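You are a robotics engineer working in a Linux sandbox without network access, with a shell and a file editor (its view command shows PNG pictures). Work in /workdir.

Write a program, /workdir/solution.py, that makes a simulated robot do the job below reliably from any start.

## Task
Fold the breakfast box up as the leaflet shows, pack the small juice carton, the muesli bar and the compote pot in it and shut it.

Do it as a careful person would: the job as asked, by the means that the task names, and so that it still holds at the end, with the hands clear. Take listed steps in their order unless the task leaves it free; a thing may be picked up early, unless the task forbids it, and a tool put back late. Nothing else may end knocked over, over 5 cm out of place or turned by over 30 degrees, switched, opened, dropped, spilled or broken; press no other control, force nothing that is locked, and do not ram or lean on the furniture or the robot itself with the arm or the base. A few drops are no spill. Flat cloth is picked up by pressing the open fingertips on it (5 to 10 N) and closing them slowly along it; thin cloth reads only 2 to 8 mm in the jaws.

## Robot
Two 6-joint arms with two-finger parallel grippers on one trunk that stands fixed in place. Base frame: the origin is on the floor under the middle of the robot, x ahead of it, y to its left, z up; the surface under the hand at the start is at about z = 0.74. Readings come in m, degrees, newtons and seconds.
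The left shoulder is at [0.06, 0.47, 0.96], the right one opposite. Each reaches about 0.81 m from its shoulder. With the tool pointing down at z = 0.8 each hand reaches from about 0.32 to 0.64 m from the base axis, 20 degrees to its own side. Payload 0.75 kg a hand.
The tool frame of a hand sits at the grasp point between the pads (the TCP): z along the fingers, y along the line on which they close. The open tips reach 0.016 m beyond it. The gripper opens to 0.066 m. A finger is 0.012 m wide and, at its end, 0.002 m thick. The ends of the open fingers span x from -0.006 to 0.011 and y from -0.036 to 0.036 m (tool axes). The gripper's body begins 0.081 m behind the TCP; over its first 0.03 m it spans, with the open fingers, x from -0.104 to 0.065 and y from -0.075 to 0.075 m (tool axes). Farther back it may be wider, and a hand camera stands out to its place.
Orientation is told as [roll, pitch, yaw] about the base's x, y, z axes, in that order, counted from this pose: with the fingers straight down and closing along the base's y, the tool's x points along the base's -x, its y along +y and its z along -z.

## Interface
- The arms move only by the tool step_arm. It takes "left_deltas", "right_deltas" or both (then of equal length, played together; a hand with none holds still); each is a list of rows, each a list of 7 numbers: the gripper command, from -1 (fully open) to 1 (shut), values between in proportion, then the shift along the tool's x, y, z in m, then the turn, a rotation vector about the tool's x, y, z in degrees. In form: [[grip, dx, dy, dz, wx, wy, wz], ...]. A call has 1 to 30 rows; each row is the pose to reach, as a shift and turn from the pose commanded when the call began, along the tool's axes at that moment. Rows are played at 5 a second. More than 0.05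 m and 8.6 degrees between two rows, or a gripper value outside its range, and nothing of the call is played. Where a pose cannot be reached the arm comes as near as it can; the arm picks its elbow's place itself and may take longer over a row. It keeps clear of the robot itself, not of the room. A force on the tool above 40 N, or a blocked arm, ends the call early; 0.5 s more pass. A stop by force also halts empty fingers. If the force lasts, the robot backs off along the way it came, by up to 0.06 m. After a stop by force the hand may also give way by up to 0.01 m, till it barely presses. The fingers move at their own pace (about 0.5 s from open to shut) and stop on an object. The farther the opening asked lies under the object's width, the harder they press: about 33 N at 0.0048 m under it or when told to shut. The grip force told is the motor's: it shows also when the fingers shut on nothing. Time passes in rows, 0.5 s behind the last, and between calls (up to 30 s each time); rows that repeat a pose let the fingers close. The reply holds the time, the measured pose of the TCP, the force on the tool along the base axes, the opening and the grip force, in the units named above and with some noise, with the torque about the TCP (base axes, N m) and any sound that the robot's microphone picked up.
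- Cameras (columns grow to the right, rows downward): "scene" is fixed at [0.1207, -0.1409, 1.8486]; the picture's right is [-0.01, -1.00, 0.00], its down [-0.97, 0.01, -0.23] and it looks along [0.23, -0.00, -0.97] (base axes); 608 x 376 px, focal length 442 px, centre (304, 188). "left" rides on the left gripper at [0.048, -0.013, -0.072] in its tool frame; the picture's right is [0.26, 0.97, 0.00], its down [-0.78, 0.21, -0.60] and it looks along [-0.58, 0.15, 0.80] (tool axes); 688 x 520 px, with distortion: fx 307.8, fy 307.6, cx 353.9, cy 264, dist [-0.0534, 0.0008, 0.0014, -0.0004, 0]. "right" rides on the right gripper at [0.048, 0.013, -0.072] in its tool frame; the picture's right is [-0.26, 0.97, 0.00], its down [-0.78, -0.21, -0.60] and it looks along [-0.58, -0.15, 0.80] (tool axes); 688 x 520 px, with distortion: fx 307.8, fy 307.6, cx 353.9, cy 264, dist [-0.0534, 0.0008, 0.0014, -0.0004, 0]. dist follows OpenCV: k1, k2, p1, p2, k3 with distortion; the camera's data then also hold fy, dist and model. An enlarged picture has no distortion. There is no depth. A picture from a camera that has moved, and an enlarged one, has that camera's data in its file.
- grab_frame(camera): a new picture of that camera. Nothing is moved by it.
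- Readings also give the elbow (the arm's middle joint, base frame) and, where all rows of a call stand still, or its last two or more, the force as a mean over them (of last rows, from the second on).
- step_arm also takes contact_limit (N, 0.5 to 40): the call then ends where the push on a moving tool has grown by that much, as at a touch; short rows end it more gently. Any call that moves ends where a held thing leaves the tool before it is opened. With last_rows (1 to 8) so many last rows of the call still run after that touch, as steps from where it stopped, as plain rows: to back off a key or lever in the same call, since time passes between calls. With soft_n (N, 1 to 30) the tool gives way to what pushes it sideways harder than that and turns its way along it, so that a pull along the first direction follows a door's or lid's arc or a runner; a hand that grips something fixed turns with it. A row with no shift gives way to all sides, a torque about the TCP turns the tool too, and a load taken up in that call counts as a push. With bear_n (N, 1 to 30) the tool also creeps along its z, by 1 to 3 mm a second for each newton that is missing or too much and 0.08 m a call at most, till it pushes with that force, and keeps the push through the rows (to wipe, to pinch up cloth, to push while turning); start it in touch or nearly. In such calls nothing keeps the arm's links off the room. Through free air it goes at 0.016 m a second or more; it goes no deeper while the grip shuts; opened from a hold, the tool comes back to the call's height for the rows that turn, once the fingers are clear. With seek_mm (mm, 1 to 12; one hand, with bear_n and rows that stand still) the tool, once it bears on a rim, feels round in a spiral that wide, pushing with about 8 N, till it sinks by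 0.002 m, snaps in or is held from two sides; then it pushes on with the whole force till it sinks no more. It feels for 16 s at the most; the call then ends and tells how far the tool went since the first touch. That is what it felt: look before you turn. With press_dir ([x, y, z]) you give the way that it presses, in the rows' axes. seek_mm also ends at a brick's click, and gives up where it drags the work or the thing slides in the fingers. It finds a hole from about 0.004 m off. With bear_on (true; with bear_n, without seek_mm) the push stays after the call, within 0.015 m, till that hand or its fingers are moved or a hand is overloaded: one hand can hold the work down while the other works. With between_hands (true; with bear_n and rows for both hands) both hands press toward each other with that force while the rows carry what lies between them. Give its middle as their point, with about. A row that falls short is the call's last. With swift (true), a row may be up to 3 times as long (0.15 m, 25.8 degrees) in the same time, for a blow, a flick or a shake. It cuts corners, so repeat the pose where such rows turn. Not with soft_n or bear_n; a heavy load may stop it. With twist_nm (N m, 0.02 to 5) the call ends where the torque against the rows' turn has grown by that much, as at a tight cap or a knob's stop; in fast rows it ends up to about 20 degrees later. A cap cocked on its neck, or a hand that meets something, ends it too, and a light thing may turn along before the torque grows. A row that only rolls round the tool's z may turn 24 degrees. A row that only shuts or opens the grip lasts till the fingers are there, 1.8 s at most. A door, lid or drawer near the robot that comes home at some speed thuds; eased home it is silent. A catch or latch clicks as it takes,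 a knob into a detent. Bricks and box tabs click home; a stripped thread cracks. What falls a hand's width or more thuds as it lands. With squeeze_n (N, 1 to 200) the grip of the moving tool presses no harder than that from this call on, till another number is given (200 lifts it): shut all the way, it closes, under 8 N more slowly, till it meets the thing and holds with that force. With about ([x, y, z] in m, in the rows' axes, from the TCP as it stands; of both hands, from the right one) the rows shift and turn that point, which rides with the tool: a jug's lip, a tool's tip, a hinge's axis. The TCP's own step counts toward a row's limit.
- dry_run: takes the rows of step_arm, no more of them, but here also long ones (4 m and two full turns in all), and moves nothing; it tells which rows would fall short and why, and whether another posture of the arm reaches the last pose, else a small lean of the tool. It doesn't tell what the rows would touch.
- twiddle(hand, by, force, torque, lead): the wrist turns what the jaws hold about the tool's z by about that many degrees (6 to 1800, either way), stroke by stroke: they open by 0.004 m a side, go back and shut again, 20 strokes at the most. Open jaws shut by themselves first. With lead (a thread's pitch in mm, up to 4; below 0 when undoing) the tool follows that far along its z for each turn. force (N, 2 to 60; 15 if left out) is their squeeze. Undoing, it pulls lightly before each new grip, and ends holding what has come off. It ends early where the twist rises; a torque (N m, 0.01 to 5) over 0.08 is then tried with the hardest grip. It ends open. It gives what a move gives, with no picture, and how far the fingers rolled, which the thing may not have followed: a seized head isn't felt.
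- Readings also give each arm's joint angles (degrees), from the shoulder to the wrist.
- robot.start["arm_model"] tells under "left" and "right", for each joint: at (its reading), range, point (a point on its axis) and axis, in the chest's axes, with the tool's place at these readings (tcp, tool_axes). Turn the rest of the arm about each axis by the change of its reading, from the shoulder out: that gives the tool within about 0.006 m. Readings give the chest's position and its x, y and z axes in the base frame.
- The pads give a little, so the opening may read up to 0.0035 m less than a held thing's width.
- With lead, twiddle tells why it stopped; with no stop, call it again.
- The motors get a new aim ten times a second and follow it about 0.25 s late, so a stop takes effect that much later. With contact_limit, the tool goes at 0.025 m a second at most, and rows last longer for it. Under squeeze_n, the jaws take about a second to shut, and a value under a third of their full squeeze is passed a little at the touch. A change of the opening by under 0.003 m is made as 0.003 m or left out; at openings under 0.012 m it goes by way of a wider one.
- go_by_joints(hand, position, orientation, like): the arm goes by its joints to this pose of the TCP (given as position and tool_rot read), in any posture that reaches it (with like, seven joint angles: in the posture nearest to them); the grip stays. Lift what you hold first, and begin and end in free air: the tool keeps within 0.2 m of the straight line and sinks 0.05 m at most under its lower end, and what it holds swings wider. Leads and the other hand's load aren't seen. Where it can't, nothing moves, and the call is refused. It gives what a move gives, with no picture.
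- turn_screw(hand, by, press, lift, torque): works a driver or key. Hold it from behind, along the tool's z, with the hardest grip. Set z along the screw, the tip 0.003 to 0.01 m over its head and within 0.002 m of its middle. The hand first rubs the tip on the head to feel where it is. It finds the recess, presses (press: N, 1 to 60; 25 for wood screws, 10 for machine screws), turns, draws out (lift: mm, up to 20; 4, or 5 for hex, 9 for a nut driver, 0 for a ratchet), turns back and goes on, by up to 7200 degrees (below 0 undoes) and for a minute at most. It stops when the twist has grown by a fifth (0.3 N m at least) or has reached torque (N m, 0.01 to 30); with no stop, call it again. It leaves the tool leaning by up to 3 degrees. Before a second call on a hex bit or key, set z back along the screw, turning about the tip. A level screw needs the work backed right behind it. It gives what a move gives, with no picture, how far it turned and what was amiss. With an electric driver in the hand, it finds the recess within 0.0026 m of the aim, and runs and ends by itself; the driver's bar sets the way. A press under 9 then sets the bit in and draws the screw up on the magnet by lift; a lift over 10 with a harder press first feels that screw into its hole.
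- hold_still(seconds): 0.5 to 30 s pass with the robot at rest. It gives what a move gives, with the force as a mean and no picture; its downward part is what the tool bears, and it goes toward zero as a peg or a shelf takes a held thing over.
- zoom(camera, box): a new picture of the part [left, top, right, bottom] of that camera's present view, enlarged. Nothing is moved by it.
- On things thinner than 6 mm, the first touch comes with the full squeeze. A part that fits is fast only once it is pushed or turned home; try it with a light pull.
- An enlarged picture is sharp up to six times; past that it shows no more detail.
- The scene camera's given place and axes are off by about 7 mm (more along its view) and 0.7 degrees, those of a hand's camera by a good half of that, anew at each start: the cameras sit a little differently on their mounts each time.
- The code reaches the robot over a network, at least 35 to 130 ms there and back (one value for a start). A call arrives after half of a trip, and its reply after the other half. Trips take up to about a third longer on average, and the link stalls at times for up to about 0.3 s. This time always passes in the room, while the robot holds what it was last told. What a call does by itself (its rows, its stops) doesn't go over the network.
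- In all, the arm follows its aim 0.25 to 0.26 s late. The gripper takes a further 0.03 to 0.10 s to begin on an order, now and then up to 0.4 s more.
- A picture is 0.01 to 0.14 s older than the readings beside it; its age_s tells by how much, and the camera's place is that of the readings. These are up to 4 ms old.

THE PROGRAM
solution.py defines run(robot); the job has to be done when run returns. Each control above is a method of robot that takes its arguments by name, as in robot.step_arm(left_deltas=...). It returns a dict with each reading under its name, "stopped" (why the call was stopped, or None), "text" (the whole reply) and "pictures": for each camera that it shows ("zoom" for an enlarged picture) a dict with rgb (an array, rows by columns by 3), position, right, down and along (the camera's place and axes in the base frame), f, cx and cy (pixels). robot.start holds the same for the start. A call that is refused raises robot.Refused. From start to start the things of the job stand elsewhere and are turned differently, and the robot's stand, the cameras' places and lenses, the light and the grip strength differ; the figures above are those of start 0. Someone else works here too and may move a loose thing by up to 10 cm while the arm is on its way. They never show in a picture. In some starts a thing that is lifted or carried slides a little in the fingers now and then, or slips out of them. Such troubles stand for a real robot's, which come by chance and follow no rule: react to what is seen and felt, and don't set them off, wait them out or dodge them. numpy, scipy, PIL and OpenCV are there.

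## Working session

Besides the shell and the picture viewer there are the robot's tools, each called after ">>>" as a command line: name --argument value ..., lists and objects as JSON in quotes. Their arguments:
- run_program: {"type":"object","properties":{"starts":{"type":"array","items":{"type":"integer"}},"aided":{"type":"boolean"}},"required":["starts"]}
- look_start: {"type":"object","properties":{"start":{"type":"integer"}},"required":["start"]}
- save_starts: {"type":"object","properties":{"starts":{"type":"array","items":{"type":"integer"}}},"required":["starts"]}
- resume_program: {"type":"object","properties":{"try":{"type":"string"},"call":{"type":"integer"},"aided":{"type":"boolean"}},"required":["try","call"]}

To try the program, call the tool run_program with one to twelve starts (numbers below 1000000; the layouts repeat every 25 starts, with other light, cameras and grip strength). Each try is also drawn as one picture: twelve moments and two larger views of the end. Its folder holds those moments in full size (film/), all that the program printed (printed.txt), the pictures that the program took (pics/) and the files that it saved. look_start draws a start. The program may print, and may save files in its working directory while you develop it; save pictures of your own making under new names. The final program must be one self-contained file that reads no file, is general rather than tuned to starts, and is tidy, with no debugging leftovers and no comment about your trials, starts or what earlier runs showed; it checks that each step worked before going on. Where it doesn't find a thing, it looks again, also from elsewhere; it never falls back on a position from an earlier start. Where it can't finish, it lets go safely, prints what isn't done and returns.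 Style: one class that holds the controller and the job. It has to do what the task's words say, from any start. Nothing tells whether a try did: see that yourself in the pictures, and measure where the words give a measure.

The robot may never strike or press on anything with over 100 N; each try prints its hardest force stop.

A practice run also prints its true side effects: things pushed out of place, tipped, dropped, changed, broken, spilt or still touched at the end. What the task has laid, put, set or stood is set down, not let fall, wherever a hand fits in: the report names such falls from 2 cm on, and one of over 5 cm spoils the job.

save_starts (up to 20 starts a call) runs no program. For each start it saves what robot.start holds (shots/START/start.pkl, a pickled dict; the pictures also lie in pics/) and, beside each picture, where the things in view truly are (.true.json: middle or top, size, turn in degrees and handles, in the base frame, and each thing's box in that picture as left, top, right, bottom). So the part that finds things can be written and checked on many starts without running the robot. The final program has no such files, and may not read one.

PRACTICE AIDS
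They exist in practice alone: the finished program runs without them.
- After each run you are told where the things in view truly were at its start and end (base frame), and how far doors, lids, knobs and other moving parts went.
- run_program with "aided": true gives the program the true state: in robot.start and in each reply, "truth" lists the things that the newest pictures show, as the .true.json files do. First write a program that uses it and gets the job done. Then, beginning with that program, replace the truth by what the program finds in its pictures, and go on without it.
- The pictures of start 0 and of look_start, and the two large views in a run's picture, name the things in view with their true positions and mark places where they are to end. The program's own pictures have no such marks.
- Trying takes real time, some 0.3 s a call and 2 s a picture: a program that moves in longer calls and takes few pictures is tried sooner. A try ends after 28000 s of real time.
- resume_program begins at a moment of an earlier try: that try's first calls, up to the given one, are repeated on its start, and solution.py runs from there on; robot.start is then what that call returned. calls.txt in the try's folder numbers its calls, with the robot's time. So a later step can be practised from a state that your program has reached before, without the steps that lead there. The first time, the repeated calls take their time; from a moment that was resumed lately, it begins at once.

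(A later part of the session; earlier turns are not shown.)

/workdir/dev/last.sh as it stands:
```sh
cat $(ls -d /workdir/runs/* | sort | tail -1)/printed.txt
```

>>> resume_program --try "055_start14" --call 396 --aided true

```text
start 14: the program crashed; ended at 607 s after 4 calls; force stops 0; side effects: takeaway front is still touched; takeaway lid is still touched; picture: runs/057_start14/film.png
truly, at the start (base frame, m): breakfast box middle [0.292, 0.058, 0.741], turned -88.0 degrees; small juice carton middle [0.486, -0.257, 0.756], turned 114.0 degrees; breakfast box inside top [0.296, 0.058, 0.742], turned -88.0 degrees; muesli bar middle [0.459, 0.269, 0.749], turned 77.0 degrees; compote pot middle [0.666, -0.156, 0.757], turned 39.0 degrees; breakfast box right outer wall middle [0.297, -0.077, 0.741], turned to 0.0 degrees (shut 90.0, open 0.0); breakfast box right wall top middle [0.298, -0.108, 0.741], turned to 0.0 degrees (shut 90.0, open 0.0); breakfast box left outer wall middle [0.288, 0.193, 0.741], turned to 0.0 degrees (shut 90.0, open 0.0); breakfast box right inner wall middle [0.299, -0.139, 0.741], turned to 0.0 degrees (shut 90.0, open 0.0); breakfast box right front ear middle [0.211, -0.074, 0.741], turned to -0.0 degrees (shut 90.0, open 0.0); breakfast box left back ear middle [0.374, 0.19, 0.741], turned to 0.0 degrees (shut 90.0, open 0.0); breakfast box left wall top middle [0.287, 0.224, 0.741], turned to 0.0 degrees (shut 90.0, open 0.0); breakfast box left inner wall middle [0.286, 0.255, 0.741], turned to 0.0 degrees (shut 90.0, open 0.0); breakfast box right back ear middle [0.383, -0.069, 0.741], turned to 0.0 degrees (shut 90.0, open 0.0); breakfast box left front ear middle [0.202, 0.184, 0.741],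 turned to -0.0 degrees (shut 90.0, open 0.0); breakfast box back wall middle [0.38, 0.061, 0.741], turned to -0.0 degrees (shut 90.0, open 0.0)
truly, at the end (base frame, m): breakfast box middle [0.339, -0.001, 0.742], turned -90.0 degrees; small juice carton middle [0.298, -0.452, 0.756], turned 0.0 degrees; breakfast box inside top [0.343, -0.001, 0.743], turned -90.0 degrees; muesli bar middle [0.331, 0.45, 0.749], turned -180.0 degrees; compote pot middle [0.442, -0.453, 0.757], turned 18.0 degrees; breakfast box left lid wing middle [0.397, 0.118, 0.858], turned to -0.1 degrees (shut 90.0, open 0.0); breakfast box front wall middle [0.28, -0.001, 0.771], turned to 89.7 degrees (shut 90.0, open 0.0); breakfast box right front ear middle [0.306, -0.105, 0.77], turned to 89.5 degrees (shut 90.0, open 0.0); breakfast box left wall top middle [0.339, 0.103, 0.799], turned to 89.7 degrees (shut 90.0, open 0.0); breakfast box right inner wall middle [0.339, -0.102, 0.772], turned to 95.5 degrees (shut 90.0, open 0.0); breakfast box right wall top middle [0.339, -0.105, 0.8], turned to 83.8 degrees (shut 90.0, open 0.0); breakfast box right outer wall middle [0.339, -0.107, 0.771], turned to 89.6 degrees (shut 90.0, open 0.0); breakfast box left back ear middle [0.371, 0.102, 0.768], turned to 89.5 degrees (shut 90.0, open 0.0); breakfast box lid middle [0.396, -0.001, 0.857], turned to -0.8 degrees (shut 90.0, open 0.0); breakfast box left inner wall middle [0.339, 0.1, 0.771], turned to 90.6 degrees (shut 90.0, open 0.0); breakfast box left outer wall middle [0.339, 0.105, 0.771], turned to 89.6 degrees (shut 90.0, open 0.0)
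truly, parts that move: breakfast box right outer wall turns from 90 (shut) to 0 (open) degrees: 0 at the start, 0 to 89.6 on the way, 89.6 at the end; breakfast box right wall top turns from 90 (shut) to 0 (open) degrees: 0 at the start, 0 to 83.8 on the way, 83.8 at the end; breakfast box left outer wall turns from 90 (shut) to 0 (open) degrees: 0 at the start, 0 to 90.7 on the way, 89.6 at the end; breakfast box right inner wall turns from 90 (shut) to 0 (open) degrees: 0 at the start, 0 to 95.7 on the way, 95.5 at the end; breakfast box right front ear turns from 90 (shut) to 0 (open) degrees: -0 at the start, -0 to 89.5 on the way, 89.5 at the end; breakfast box left back ear turns from 90 (shut) to 0 (open) degrees: 0 at the start, 0 to 118.5 on the way, 89.5 at the end; breakfast box left wall top turns from 90 (shut) to 0 (open) degrees: 0 at the start, -1 to 102.8 on the way, 89.7 at the end; breakfast box left inner wall turns from 90 (shut) to 0 (open) degrees: 0 at the start, 0 to 103.3 on the way, 90.6 at the end
CLOSE {'l.rail|table': -3} [-72.  74. 101.]
Traceback (most recent call last):
  File "solution.py", line 5, in run
    s.grab_lid(g); s.turn_lid(g,-20,-40,-60,-80); s.state('rev'); s.turn_lid(g,-60,-45,L)
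                   ~~~~~~~~~~^^^^^^^^^^^^^^^^^^^
  File "/workdir/dev/ops.py", line 242, in turn_lid
    def turn_lid(s, h, *angles): s.play({h: s.via(h, [s.by_lid(h, l, 72, 45, 0, 0) for l in angles], step=0.01)})
                                 ~~~~~~^^^^^^^^^^^^^^^^^^^^^^^^^^^^^^^^^^^^^^^^^^^^^^^^^^^^^^^^^^^^^^^^^^^^^^^^^^
  File "/workdir/dev/ops.py", line 88, in play
    return super().play(paths, **kw)
           ~~~~~~~~~~~~^^^^^^^^^^^^^
  File "/workdir/dev/ctl.py", line 72, in play
    s.guard(h, tip, R, g); q1 = s.solve(h, tip, R, q); dq = q1 - (q if k or np.abs(qm - q).max() > 1.5 else qm)
    ~~~~~~~^^^^^^^^^^^^^^
  File "/workdir/dev/ctl.py", line 55, in guard
    if n not in ('f+', 'f-') and P[:, 2].min() < 0.744: raise RuntimeError(f'{h} {n} hits table {P[:, 2].min():.3f} at {s.toB(tip).round()}')
                                                        ^^^^^^^^^^^^^^^^^^^^^^^^^^^^^^^^^^^^^^^^^^^^^^^^^^^^^^^^^^^^^^^^^^^^^^^^^^^^^^^^^^^^^
RuntimeError: left rail hits table 0.737 at [-72. 103.  67.]
```

```bash
cd /workdir; sh dev/last.sh | head -c -1900
```

```text
(no output)
```

```bash
cd /workdir && cat solution.py && wc -l dev/*.py
```

```text
import sys; sys.path.insert(0,'/workdir/dev')
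from ops import *
def run(robot):
    t0=time.time(); s=Ops(robot); s.load('055*/G'); h,g='right','left'; s.only=('back','lid','tuck','wing'); s.said=[]; L=-34
    s.grab_lid(g); s.turn_lid(g,-20,-40,-60,-80); s.state('rev'); s.turn_lid(g,-60,-45,L)
    s.let_go(h); s.go(h,(200,-40,120)); s.tuck(h,L); s.wing(h,L)
    s.wing(g,L,[s.by_lid(g,L,72,45,15,30),s.by_lid(g,L,72,45,15,30),s.by_lid(g,L,168,59,15,30)])
    s.play({k:s.wing_off(k,L) for k in HANDS}); s.play({k:s.via(k,[(s.P(k,230,30,120),s.T(k,0,45,0))]) for k in HANDS}); s.locate(); s.save('H')
    def where(n): t=s.truth[n]; print(n,s.toB(np.array(t['centre'])).round(),t['yaw'],t['tilt'])
    w=s.pick(g,'muesli bar',4); s.put(g,35,31,12,0,20,w); s.call('grab_frame',camera='scene'); where('muesli bar')
    w=s.pick(h,'small juice carton',18); s.put(h,-35,-24,25,0,-15,w); s.call('grab_frame',camera='scene'); where('small juice carton')
    w=s.pick(h,'compote pot',22); s.put(h,52,0,24,0,0,w); s.call('grab_frame',camera='scene'); where('compote pot'); s.locate(); s.save('I')
    s.shut(h,g); s.only=(); s.locate(); print(time.time()-t0)
  100 dev/base.py
   20 dev/cal1.py
   30 dev/cal2.py
  180 dev/ctl.py
   14 dev/fr.py
   19 dev/fr2.py
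   14 dev/fr3.py
   12 dev/fr4.py
   72 dev/geo.py
    8 dev/montage.py
  280 dev/ops.py
   21 dev/rect0.py
   15 dev/show.py
   19 dev/t1.py
   25 dev/t2.py
   10 dev/t3.py
   12 dev/t4.py
   11 dev/t5.py
    9 dev/t6.py
  138 dev/vis.py
 1009 total
```

```bash
cd /workdir && cat dev/base.py dev/ctl.py
```

```text
import time
import numpy as np
from scipy.spatial.transform import Rotation as Rot

DOWN = np.diag([-1.0, 1.0, -1.0])
def rpy_to_R(rpy): return Rot.from_euler('xyz', rpy, degrees=True).as_matrix() @ DOWN
def R_to_rpy(R): return Rot.from_matrix(R @ DOWN).as_euler('xyz', degrees=True)
def rv(v): return Rot.from_rotvec(v, degrees=True).as_matrix()
def logR(R): return Rot.from_matrix(R).as_rotvec(degrees=True)
np.set_printoptions(precision=4, suppress=True, linewidth=200)

class Bot:
    def __init__(s, robot):
        s.r = robot; s.last = robot.start
        s.cmd = {h: s.meas(h) for h in ('left', 'right')}
        s.grip = {h: 1 - 2 * min(s.last[h + '_width'] / 0.066, 1) for h in ('left', 'right')}
    def meas(s, h):
        return np.array(s.last[h + '_position']), rpy_to_R(s.last[h + '_tool_rot'])
    def rows(s, h, poses, grips):
        p0, R0 = s.cmd[h]
        return [[float(g)] + [float(v) for v in (p - p0) @ R0] + [float(v) for v in logR(R0.T @ R)] for (p, R), g in zip(poses, grips)]
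    def play(s, paths, **kw):
        n = max(len(v) for v in paths.values())
        paths = {h: v + [v[-1]] * (n - len(v)) for h, v in paths.items()}
        for i in range(0, n, 30):
            a = {h + '_deltas': s.rows(h, [x[:2] for x in v[i:i + 30]], [x[2] for x in v[i:i + 30]]) for h, v in paths.items()}
            s.last = s.r.step_arm(**a, **kw)
            for h, v in paths.items():
                s.cmd[h] = v[i:i + 30][-1][:2]; s.grip[h] = v[i:i + 30][-1][2]
            if s.last['stopped']:
                print('STOPPED', s.last['stopped'])
                for h in paths: s.cmd[h] = s.meas(h)
                break
        return s.last
    def line(s, h, p, R=None, g=None, step=0.03, ang=7.0, n=None, start=None):
        p0, R0 = start or s.cmd[h]
        p = np.array(p, float); R = R0 if R is None else R
        w = logR(R0.T @ R)
        n = n or max(1, int(np.ceil(max(np.linalg.norm(p - p0) / step, np.linalg.norm(w) / ang))))
        g = s.grip[h] if g is None else g
        return [(p0 + (p - p0) * k / n, R0 @ rv(w * k / n), g) for k in range(1, n + 1)]
    def move(s, h, p, R=None, g=None, step=0.03, ang=7.0, hold=0, **kw):
        path = s.line(h, p, R, g, step, ang)
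        return s.play({h: path + [path[-1]] * hold}, **kw)
    def report(s, h, tag=''):
        p, R = s.meas(h); pc, Rc = s.cmd[h]
        print(tag, h, 't', s.last['time'], 'p', p, 'err mm', np.round((p - pc) * 1000, 1), 'rot err', np.round(logR(R @ Rc.T), 1), 'F', s.last[h + '_wrist_force'], 'q', s.last[h + '_joint angles'], 'w', s.last[h + '_width'])

def project(c, P):
    A = np.array([c['right'], c['down'], c['along']]); q = (np.atleast_2d(P) - c['position']) @ A.T
    x, y = q[:, 0] / q[:, 2], q[:, 1] / q[:, 2]
    if c.get('dist') is not None:
        k1, k2, p1, p2, k3 = c['dist']; r = x * x + y * y; k = 1 + k1 * r + k2 * r * r + k3 * r ** 3
        x, y = x * k + 2 * p1 * x * y + p2 * (r + 2 * x * x), y * k + p1 * (r + 2 * y * y) + 2 * p2 * x * y
    return np.c_[c['f'] * x + c['cx'], c.get('fy', c['f']) * y + c['cy']]
def zoom_at(robot, c, name, P, half):
    u, v = project(c, P)[0]; H, W = c['rgb'].shape[:2]
    hw, hh = half, half * H / W
    u = np.clip(u, hw, W - hw); v = np.clip(v, hh, H - hh)
    return robot.zoom(camera=name, box=[int(u - hw), int(v - hh), int(u + hw), int(v + hh)])

L1, L2, L3 = 0.3059, 0.300, 0.1998
SIDE = {'left': -1.0, 'right': 1.0}
CT = np.array([[0, 0, 1.0], [0, 1, 0], [-1, 0, 0]])
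QLIM = np.array([[-175, 175], [-104, 70], [2, 178], [-175, 175], [-105, 126], [-175, 175.]])
def Rx(a): a = np.radians(a); c, s = np.cos(a), np.sin(a); return np.array([[1, 0, 0], [0, c, -s], [0, s, c]])
def Ry(a): a = np.radians(a); c, s = np.cos(a), np.sin(a); return np.array([[c, 0, s], [0, 1, 0], [-s, 0, c]])
def Rz(a): a = np.radians(a); c, s = np.cos(a), np.sin(a); return np.array([[c, -s, 0], [s, c, 0], [0, 0, 1]])
def shoulder(h): return np.array([0.06, -0.47 * SIDE[h], 0.96])
def fk(h, q, full=False):
    s = SIDE[h]; A = Rz(s * q[0])
    e = shoulder(h) + A @ Ry(q[1] + 11.31) @ [0, 0, L1]
    B = A @ Ry(q[1] + q[2] - 90); w = e + B[:, 0] * L2
    R = B @ Rx(s * q[3]) @ Ry(q[4]) @ Rx(s * q[5]) @ CT
    return (w + R[:, 2] * L3, R, e, w) if full else (w + R[:, 2] * L3, R)
def ik(h, p, R, near=None):
    s = SIDE[h]; w = p - R[:, 2] * L3 - shoulder(h)
    phi = np.degrees(np.arctan2(w[1], w[0])); r = np.hypot(w[0], w[1]); d = np.hypot(r, w[2])
    if d > L1 + L2 - 1e-4 or d < 0.05: return None
    up = np.degrees(np.arctan2(w[2], r))
    a1 = np.degrees(np.arccos((L1 ** 2 + d * d - L2 ** 2) / (2 * L1 * d))); a2 = np.degrees(np.arccos((L2 ** 2 + d * d - L1 ** 2) / (2 * L2 * d)))
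    q2 = 90 - up - a1 - 11.31; b = a2 - up
    M = (Rz(phi) @ Ry(b)).T @ R @ CT.T
    q5 = np.degrees(np.arccos(np.clip(M[0, 0], -1, 1))); q4 = np.degrees(np.arctan2(M[1, 0], -M[2, 0])); q6 = np.degrees(np.arctan2(M[0, 1], M[0, 2]))
    wrap = lambda a: (a + 180) % 360 - 180
    sols = [np.array([s * phi, q2, b - q2 + 90, s * wrap(q4 + k), g * q5, s * wrap(q6 + k)]) for k, g in ((0, 1), (180, -1))]
    if near is None: return sols[0]
    return min(sols, key=lambda q: np.abs(q - near).sum())
def q6(a): return np.array([a[0], a[1], a[3], a[4], a[5], a[6]])
def frame(z, y):
    z = np.array(z, float); z /= np.linalg.norm(z); y = np.array(y, float); y -= z * (y @ z); y /= np.linalg.norm(y)
    return np.c_[np.cross(y, z), y, z]
def angles(r):
    return {t['name'][14:].replace('left ', 'L').replace('right ', 'R'): round(t['now']) for t in r.get('truth', []) if 'now' in t and abs(t['now']) > 0.5}
def thing(r, name):
    return next((t for t in r['truth'] if t['name'] == name), None)
def jac(h, q, tip=np.zeros(3)):
    p, R, e, w = fk(h, q, True); s = SIDE[h]; S = shoulder(h); A = Rz(s * q[0]); B = A @ Ry(q[1] + q[2] - 90); p = p + R @ tip
    ax = [np.array([0, 0, s]), A[:, 1], A[:, 1], s * B[:, 0], (B @ Rx(s * q[3]))[:, 1], s * R[:, 2]]
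    return np.array([np.r_[np.cross(a, p - c), a] for a, c in zip(ax, [S, S, e, w, w, w])]).T
import pickle, os
from vis import *
from scipy.optimize import least_squares
HANDS = ('left', 'right')
LAG = np.array([0.12, 0.73, 0.42, 0.19, 0.24, 0.16])
STIFF = np.array([86, 190, 190, 30, 80, 8.0])
TIP = np.array([0.003, 0.0, 0.016])
def sag(h, q):
    p, R, e, w = fk(h, q, True); S = shoulder(h); u = Rz(SIDE[h] * q[0])[:, 0]
    ms = [(0.8, (S + 2 * e) / 3), (0.35, (e + w) / 2), (0.4, 0.2 * e + 0.8 * w), (0.8, w + 0.088 * R[:, 2] - 0.017 * R[:, 0])]
    return np.array([0, 1.42 * sum(m * (c - S) @ u for m, c in ms), 1.2 * sum(m * (c - e) @ u for m, c in ms[1:]), 0, 0, 0])
def grip_for(w): return float(np.clip(1 - 2 * w / 0.066, -1, 1))

class Ctl:
    def __init__(s, robot):
        s.r = robot; s.last = robot.start; s.calls = 0
        s.off = {h: np.zeros(6) for h in HANDS}; s.mount = {}; s.shots = []
        s.cmd = {}; s.goal = {}; s.dirn = {h: np.zeros(6) for h in HANDS}; s.grip = {h: -1.0 for h in HANDS}
        s.truth = {}
        for h in HANDS:
            if h + '_position' not in s.last: continue
            q = s.q_read(h); s.cmd[h] = fk(h, q - sag(h, q) * 0.5); s.goal[h] = q
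            if h in robot.start.get('pictures', {}):
                p, R = fk(h, q); v = View(robot.start['pictures'][h]); s.mount[h] = (R.T @ (v.pos - p), R.T @ v.R)
        s.mount0 = dict(s.mount)
    def call(s, name, **kw):
        r = getattr(s.r, name)(**kw); s.calls += 1
        if 'left_position' in r: s.last = r
        for t in r.get('truth', []): s.truth[t['name']] = t
        return r
    def save(s, tag):
        d = {k: v for k, v in s.__dict__.items() if k not in ('r', 'shots')}; d['last'] = {k: v for k, v in s.last.items() if k != 'pictures'}
        pickle.dump(d, open(f'{tag}.ck', 'wb')); print('CHECKPOINT', tag, 'call', s.calls)
    def load(s, path):
        import glob
        s.__dict__.update(pickle.load(open(glob.glob(f'/workdir/runs/{path}.ck')[0], 'rb')))
    def q_read(s, h):
        q = q6(s.last[h + '_joint angles']); r = ik(h, np.array(s.last[h + '_position']), rpy_to_R(s.last[h + '_tool_rot']), q)
        return q if r is None or np.abs(r - q).max() > 0.5 else r
    def pose(s, h):
        q = s.q_read(h); p, R = fk(h, q + s.off[h]); return p + R @ TIP, R
    def aim(s, h):
        p, R = fk(h, s.goal[h] + s.off[h]); return p + R @ TIP, R
    def force(s, h): return np.array(s.last[h + '_wrist_force'])
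    def solve(s, h, tip, R, near):
        q = ik(h, tip - R @ TIP, R, near + s.off[h])
        if q is None: raise RuntimeError(f'{h} out of reach {tip}')
        q = q - s.off[h]
        if (q < QLIM[:, 0]).any() or (q > QLIM[:, 1]).any(): raise RuntimeError(f'{h} joint limit {q}')
        return q
    def guard(s, h, tip, R, g):
        from geo import hand_parts
        for n, V in hand_parts((1 - g) * 0.033).items():
            P = (V - TIP) @ R.T + tip
            if n not in ('f+', 'f-') and P[:, 2].min() < 0.744: raise RuntimeError(f'{h} {n} hits table {P[:, 2].min():.3f} at {s.toB(tip).round()}')
            if ((P[:, 0] < 0.18) & (P[:, 2] < 0.85)).any(): raise RuntimeError(f'{h} {n} hits plate at {s.toB(tip).round()}')
    def line(s, h, tip, R=None, g=None, step=0.03, ang=7.0, n=None, start=None):
        p0, R0 = start[:2] if start else s.aim(h)
        tip = np.array(tip, float); R = R0 if R is None else R; w = logR(R0.T @ R)
        n = n or max(1, int(np.ceil(max(np.linalg.norm(tip - p0) / step, np.linalg.norm(w) / ang))))
        g = (start[2] if start else s.grip[h]) if g is None else g
        return [(p0 + (tip - p0) * k / n, R0 @ rv(w * k / n), g) for k in range(1, n + 1)]
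    def via(s, h, pts, **kw):
        path = []
        for w in pts: path += s.line(h, *w, start=path[-1] if path else None, **kw)
        return path
    def play(s, paths, push=None, way=None, **kw):
        n = max(len(v) for v in paths.values()); plan = {}
        for h, v in paths.items():
            q, d, out = s.goal[h], s.dirn[h], []; qm = s.q_read(h)
            for k, (tip, R, g) in enumerate(v + [v[-1]] * (n - len(v))):
                s.guard(h, tip, R, g); q1 = s.solve(h, tip, R, q); dq = q1 - (q if k or np.abs(qm - q).max() > 1.5 else qm)
                d = np.clip(np.where(dq * d < 0, 0, d) + dq / (0.5 * LAG + 0.05), -1, 1)
                q = q1; give = 0
                if push and h in push:
                    F = np.array(push[h], float); F = F if F.ndim == 1 else F[min(k, len(F) - 1)]
                    give = np.degrees(jac(h, q, TIP)[:3].T @ F / STIFF)
                if way and h in way:
                    u = np.array(way[h], float); u = u if u.ndim == 1 else u[min(k, len(u) - 1)]
                    if u.any(): d = np.clip(np.degrees(np.linalg.solve(jac(h, q, TIP), np.r_[u / np.linalg.norm(u), 0, 0, 0])) * 0.005 / (0.5 * LAG + 0.05), -1, 1)
                out.append((fk(h, q - sag(h, q) + LAG * d + give), g, q, d))
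            plan[h] = out
        # rows that are too long are halved
        k = 0
        while k < n:
            far = False
            for h, v in plan.items():
                a = v[k - 1][0] if k else s.cmd[h]; b = v[k][0]
                far |= np.linalg.norm(a[0] - b[0]) > 0.048 or np.linalg.norm(logR(a[1].T @ b[1])) > 8.4
            if far:
                for h, v in plan.items():
                    a = v[k - 1][0] if k else s.cmd[h]; b = v[k][0]
                    v.insert(k, (((a[0] + b[0]) / 2, a[1] @ rv(logR(a[1].T @ b[1]) / 2)),) + v[k][1:])
                n += 1
            else: k += 1
        for i in range(0, n, 30):
            a = {}
            for h, v in plan.items():
                p0, R0 = s.cmd[h]
                a[h + '_deltas'] = [[float(g)] + ((p - p0) @ R0).tolist() + logR(R0.T @ R).tolist() for (p, R), g, _, _ in v[i:i + 30]]
            r = s.call('step_arm', **a, **kw); why = r['stopped']
            for h, v in plan.items():
                v = v[i:i + 30]
                if not why: s.cmd[h], s.grip[h], s.goal[h], s.dirn[h] = v[-1]; continue
                q = s.q_read(h); p, R = fk(h, q)
                row = min(int(why.split('row ')[1].split()[0].strip(':,')), len(v)) - 1 if 'row ' in why else len(v) - 1
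                if 'on the row' in why:
                    pts = [s.cmd[h]] + [x[0] for x in v[:row + 1]]; best = None
                    for A, B in list(zip(pts[:-1], pts[1:]))[-1:]:
                        e = B[0] - A[0]; t = np.clip((p - A[0]) @ e / max(e @ e, 1e-12), 0, 1)
                        s.cmd[h] = (A[0] + t * e, A[1] @ rv(logR(A[1].T @ B[1]) * t))
                else: s.cmd[h] = (p, R)
                s.grip[h] = v[row][1]; s.goal[h] = q; s.dirn[h] = np.zeros(6)
            if why:
                if 'as much as was asked' not in why: print('STOPPED', why)
                for h in HANDS:
                    if h not in plan and 'now the measured' in why: s.cmd[h] = fk(h, s.q_read(h))
                return why
            if 'short' in r['text']: raise RuntimeError(str([l for l in r['text'].split('\n') if 'short' in l]))
    def move(s, h, tip, R=None, g=None, step=0.03, ang=7.0, hold=0, push=None, way=None, **kw):
        path = s.line(h, tip, R, g, step, ang); return s.play({h: path + [path[-1]] * hold}, push=None if push is None else {h: push}, way=None if way is None else {h: way}, **kw)
    def sync(s, h):
        """Makes the commanded pose known."""
        p, R = s.cmd[h]; rpy = np.round(R_to_rpy(R), 3)
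        s.call('go_by_joints', hand=h, position=p.tolist(), orientation=rpy.tolist(), like=s.last[h + '_joint angles']); s.cmd[h] = (p, rpy_to_R(rpy))
    def report(s, h, tag=''):
        p, R = s.pose(h); pc, Rc = s.aim(h)
        print(tag, h[0], 'tipB', np.round(s.toB(p), 1), 'err', np.round((p - pc) @ s.B * 1000, 1), 'rot', np.round(logR(R @ Rc.T), 1), 'F', np.round(s.force(h) @ s.B), 'w', s.last[h + '_width'])
    def W(s, x, y, z): return s.C + s.B @ np.array([x, y, z]) / 1000
    def toB(s, p): return (p - s.C) @ s.B * 1000
    def cam_pose(s, h, q, off=None, mount=None):
        p, R = fk(h, q + (s.off[h] if off is None else off)); pc, Rc = mount or s.mount[h]
        return p + R @ pc, R @ Rc
    def look(s, h):
        v = View(s.call('grab_frame', camera=h)['pictures'][h])
        if h != 'scene':
            v.q = s.q_read(h); v.hand = h; v.pos, v.R = s.cam_pose(h, v.q)
            v.mask = finger_mask(v, s.mount[h][1], s.mount[h][0], s.last[h + '_width'], grow=14)
        return v
    def calib_shot(s, h):
        v = s.look(h); best = None
        for radii in ((12, 6, 3, 3), (40, 24, 12, 6, 3, 3), (70, 40, 24, 12, 6, 3, 3)):
            f = fit_flat(v, v.R.T @ s.B, v.R.T @ (s.C - v.pos), v.mask, radii)
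            if f and (best is None or f['n'] > best['n']): best = f
            if f and f['n'] > 0.85 * f['seen']: break
        f = best
        if f and f['n'] > 60 and f['n'] > 0.65 * f['seen']: s.shots.append((h, v.q, f)); s.calib_fit()
        else: print('bad shot', h, f and (f['n'], f['seen']))
    def calib_fit(s, verbose=False):
        def parts(x):
            off = {h: x[12 * i:12 * i + 6] for i, h in enumerate(HANDS)}
            mount = {h: (s.mount0[h][0] + x[12 * i + 6:12 * i + 9] / 1000, rv(x[12 * i + 9:12 * i + 12]) @ s.mount0[h][1]) for i, h in enumerate(HANDS)}
            return off, mount, np.array([x[24], x[25], 740]) / 1000, Rz(x[26])
        Ls = [np.linalg.cholesky(np.linalg.inv(np.linalg.inv(f['H']) + np.diag([0.0004 ** 2] * 3 + [0.0015 ** 2] * 3))).T for _, _, f in s.shots]
        def resid(x):
            off, mount, C, B = parts(x); o = []
            for (h, q, f), L in zip(s.shots, Ls):
                pc, Rc = s.cam_pose(h, q, off[h], mount[h]); Rb, tb = Rc.T @ B, Rc.T @ (C - pc); D = Rb @ f['R'].T
                o.append(L @ np.r_[D @ (f['c0'] - f['t']) + tb - f['c0'], np.radians(logR(D))])
            return np.r_[np.ravel(o), x[:24] / np.tile([1.2, 0.8, 0.8, 3, 1.5, 3, 4, 4, 4, 0.35, 0.35, 0.35], 2), (x[24:] - s.guess) / [15, 15, 2]]
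        if not hasattr(s, 'x'): s.guess = np.r_[s.C[:2] * 1000, np.degrees(np.arctan2(s.B[1, 0], s.B[0, 0]))]; s.x = np.r_[np.zeros(24), s.guess]
        r = least_squares(resid, s.x, loss='soft_l1', f_scale=2); s.x = r.x; s.off, s.mount, s.C, s.B = parts(r.x)
        if verbose: print('calib', r.x.round(1), 'res', np.abs(r.fun[:-27]).reshape(-1, 6).max(1).round(1))
    def calibrate(s):
        park = {'left': [0.33, 0.36, 0.98], 'right': [0.33, -0.42, 0.98]}
        s.play({h: s.line(h, park[h], DOWN) for h in HANDS})
        for h in HANDS: s.sync(h)
        for h in HANDS:
            sd = SIDE[h]
            for x, y, z, roll, pitch, yaw in [(0.38, 0.14, 0.89, 10, 0, 0), (0.36, 0.16, 0.85, 40, -10, -20), (0.33, 0.08, 0.85, 25, -15, 30), (0.36, 0.10, 0.86, 5, 5, 90), (0.40, 0.02, 0.85, 40, -15, 70), (0.42, 0.1, 0.84, 20, 10, 0)]:
                s.move(h, [x, s.C[1] - sd * y, z], Rx(sd * roll) @ Ry(pitch) @ Rz(sd * yaw) @ DOWN, hold=1); s.calib_shot(h)
            s.move(h, park[h], DOWN)
        s.calib_fit(True)
    def ang(s):
        return {n[14:].replace('left ', 'L').replace('right ', 'R'): round(t["now"], 1) for n, t in s.truth.items() if 'now' in t and abs(t['now']) > 0.5}
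    def peek(s, tag, cams=('scene',)):
        s.truth = {}
        for c in cams: s.call('grab_frame', camera=c)
        t = s.truth.get('breakfast box')
        print(tag, s.ang(), t and (np.round(s.toB(np.array(t['centre']))).tolist(), t['yaw'], t['tilt']))
```

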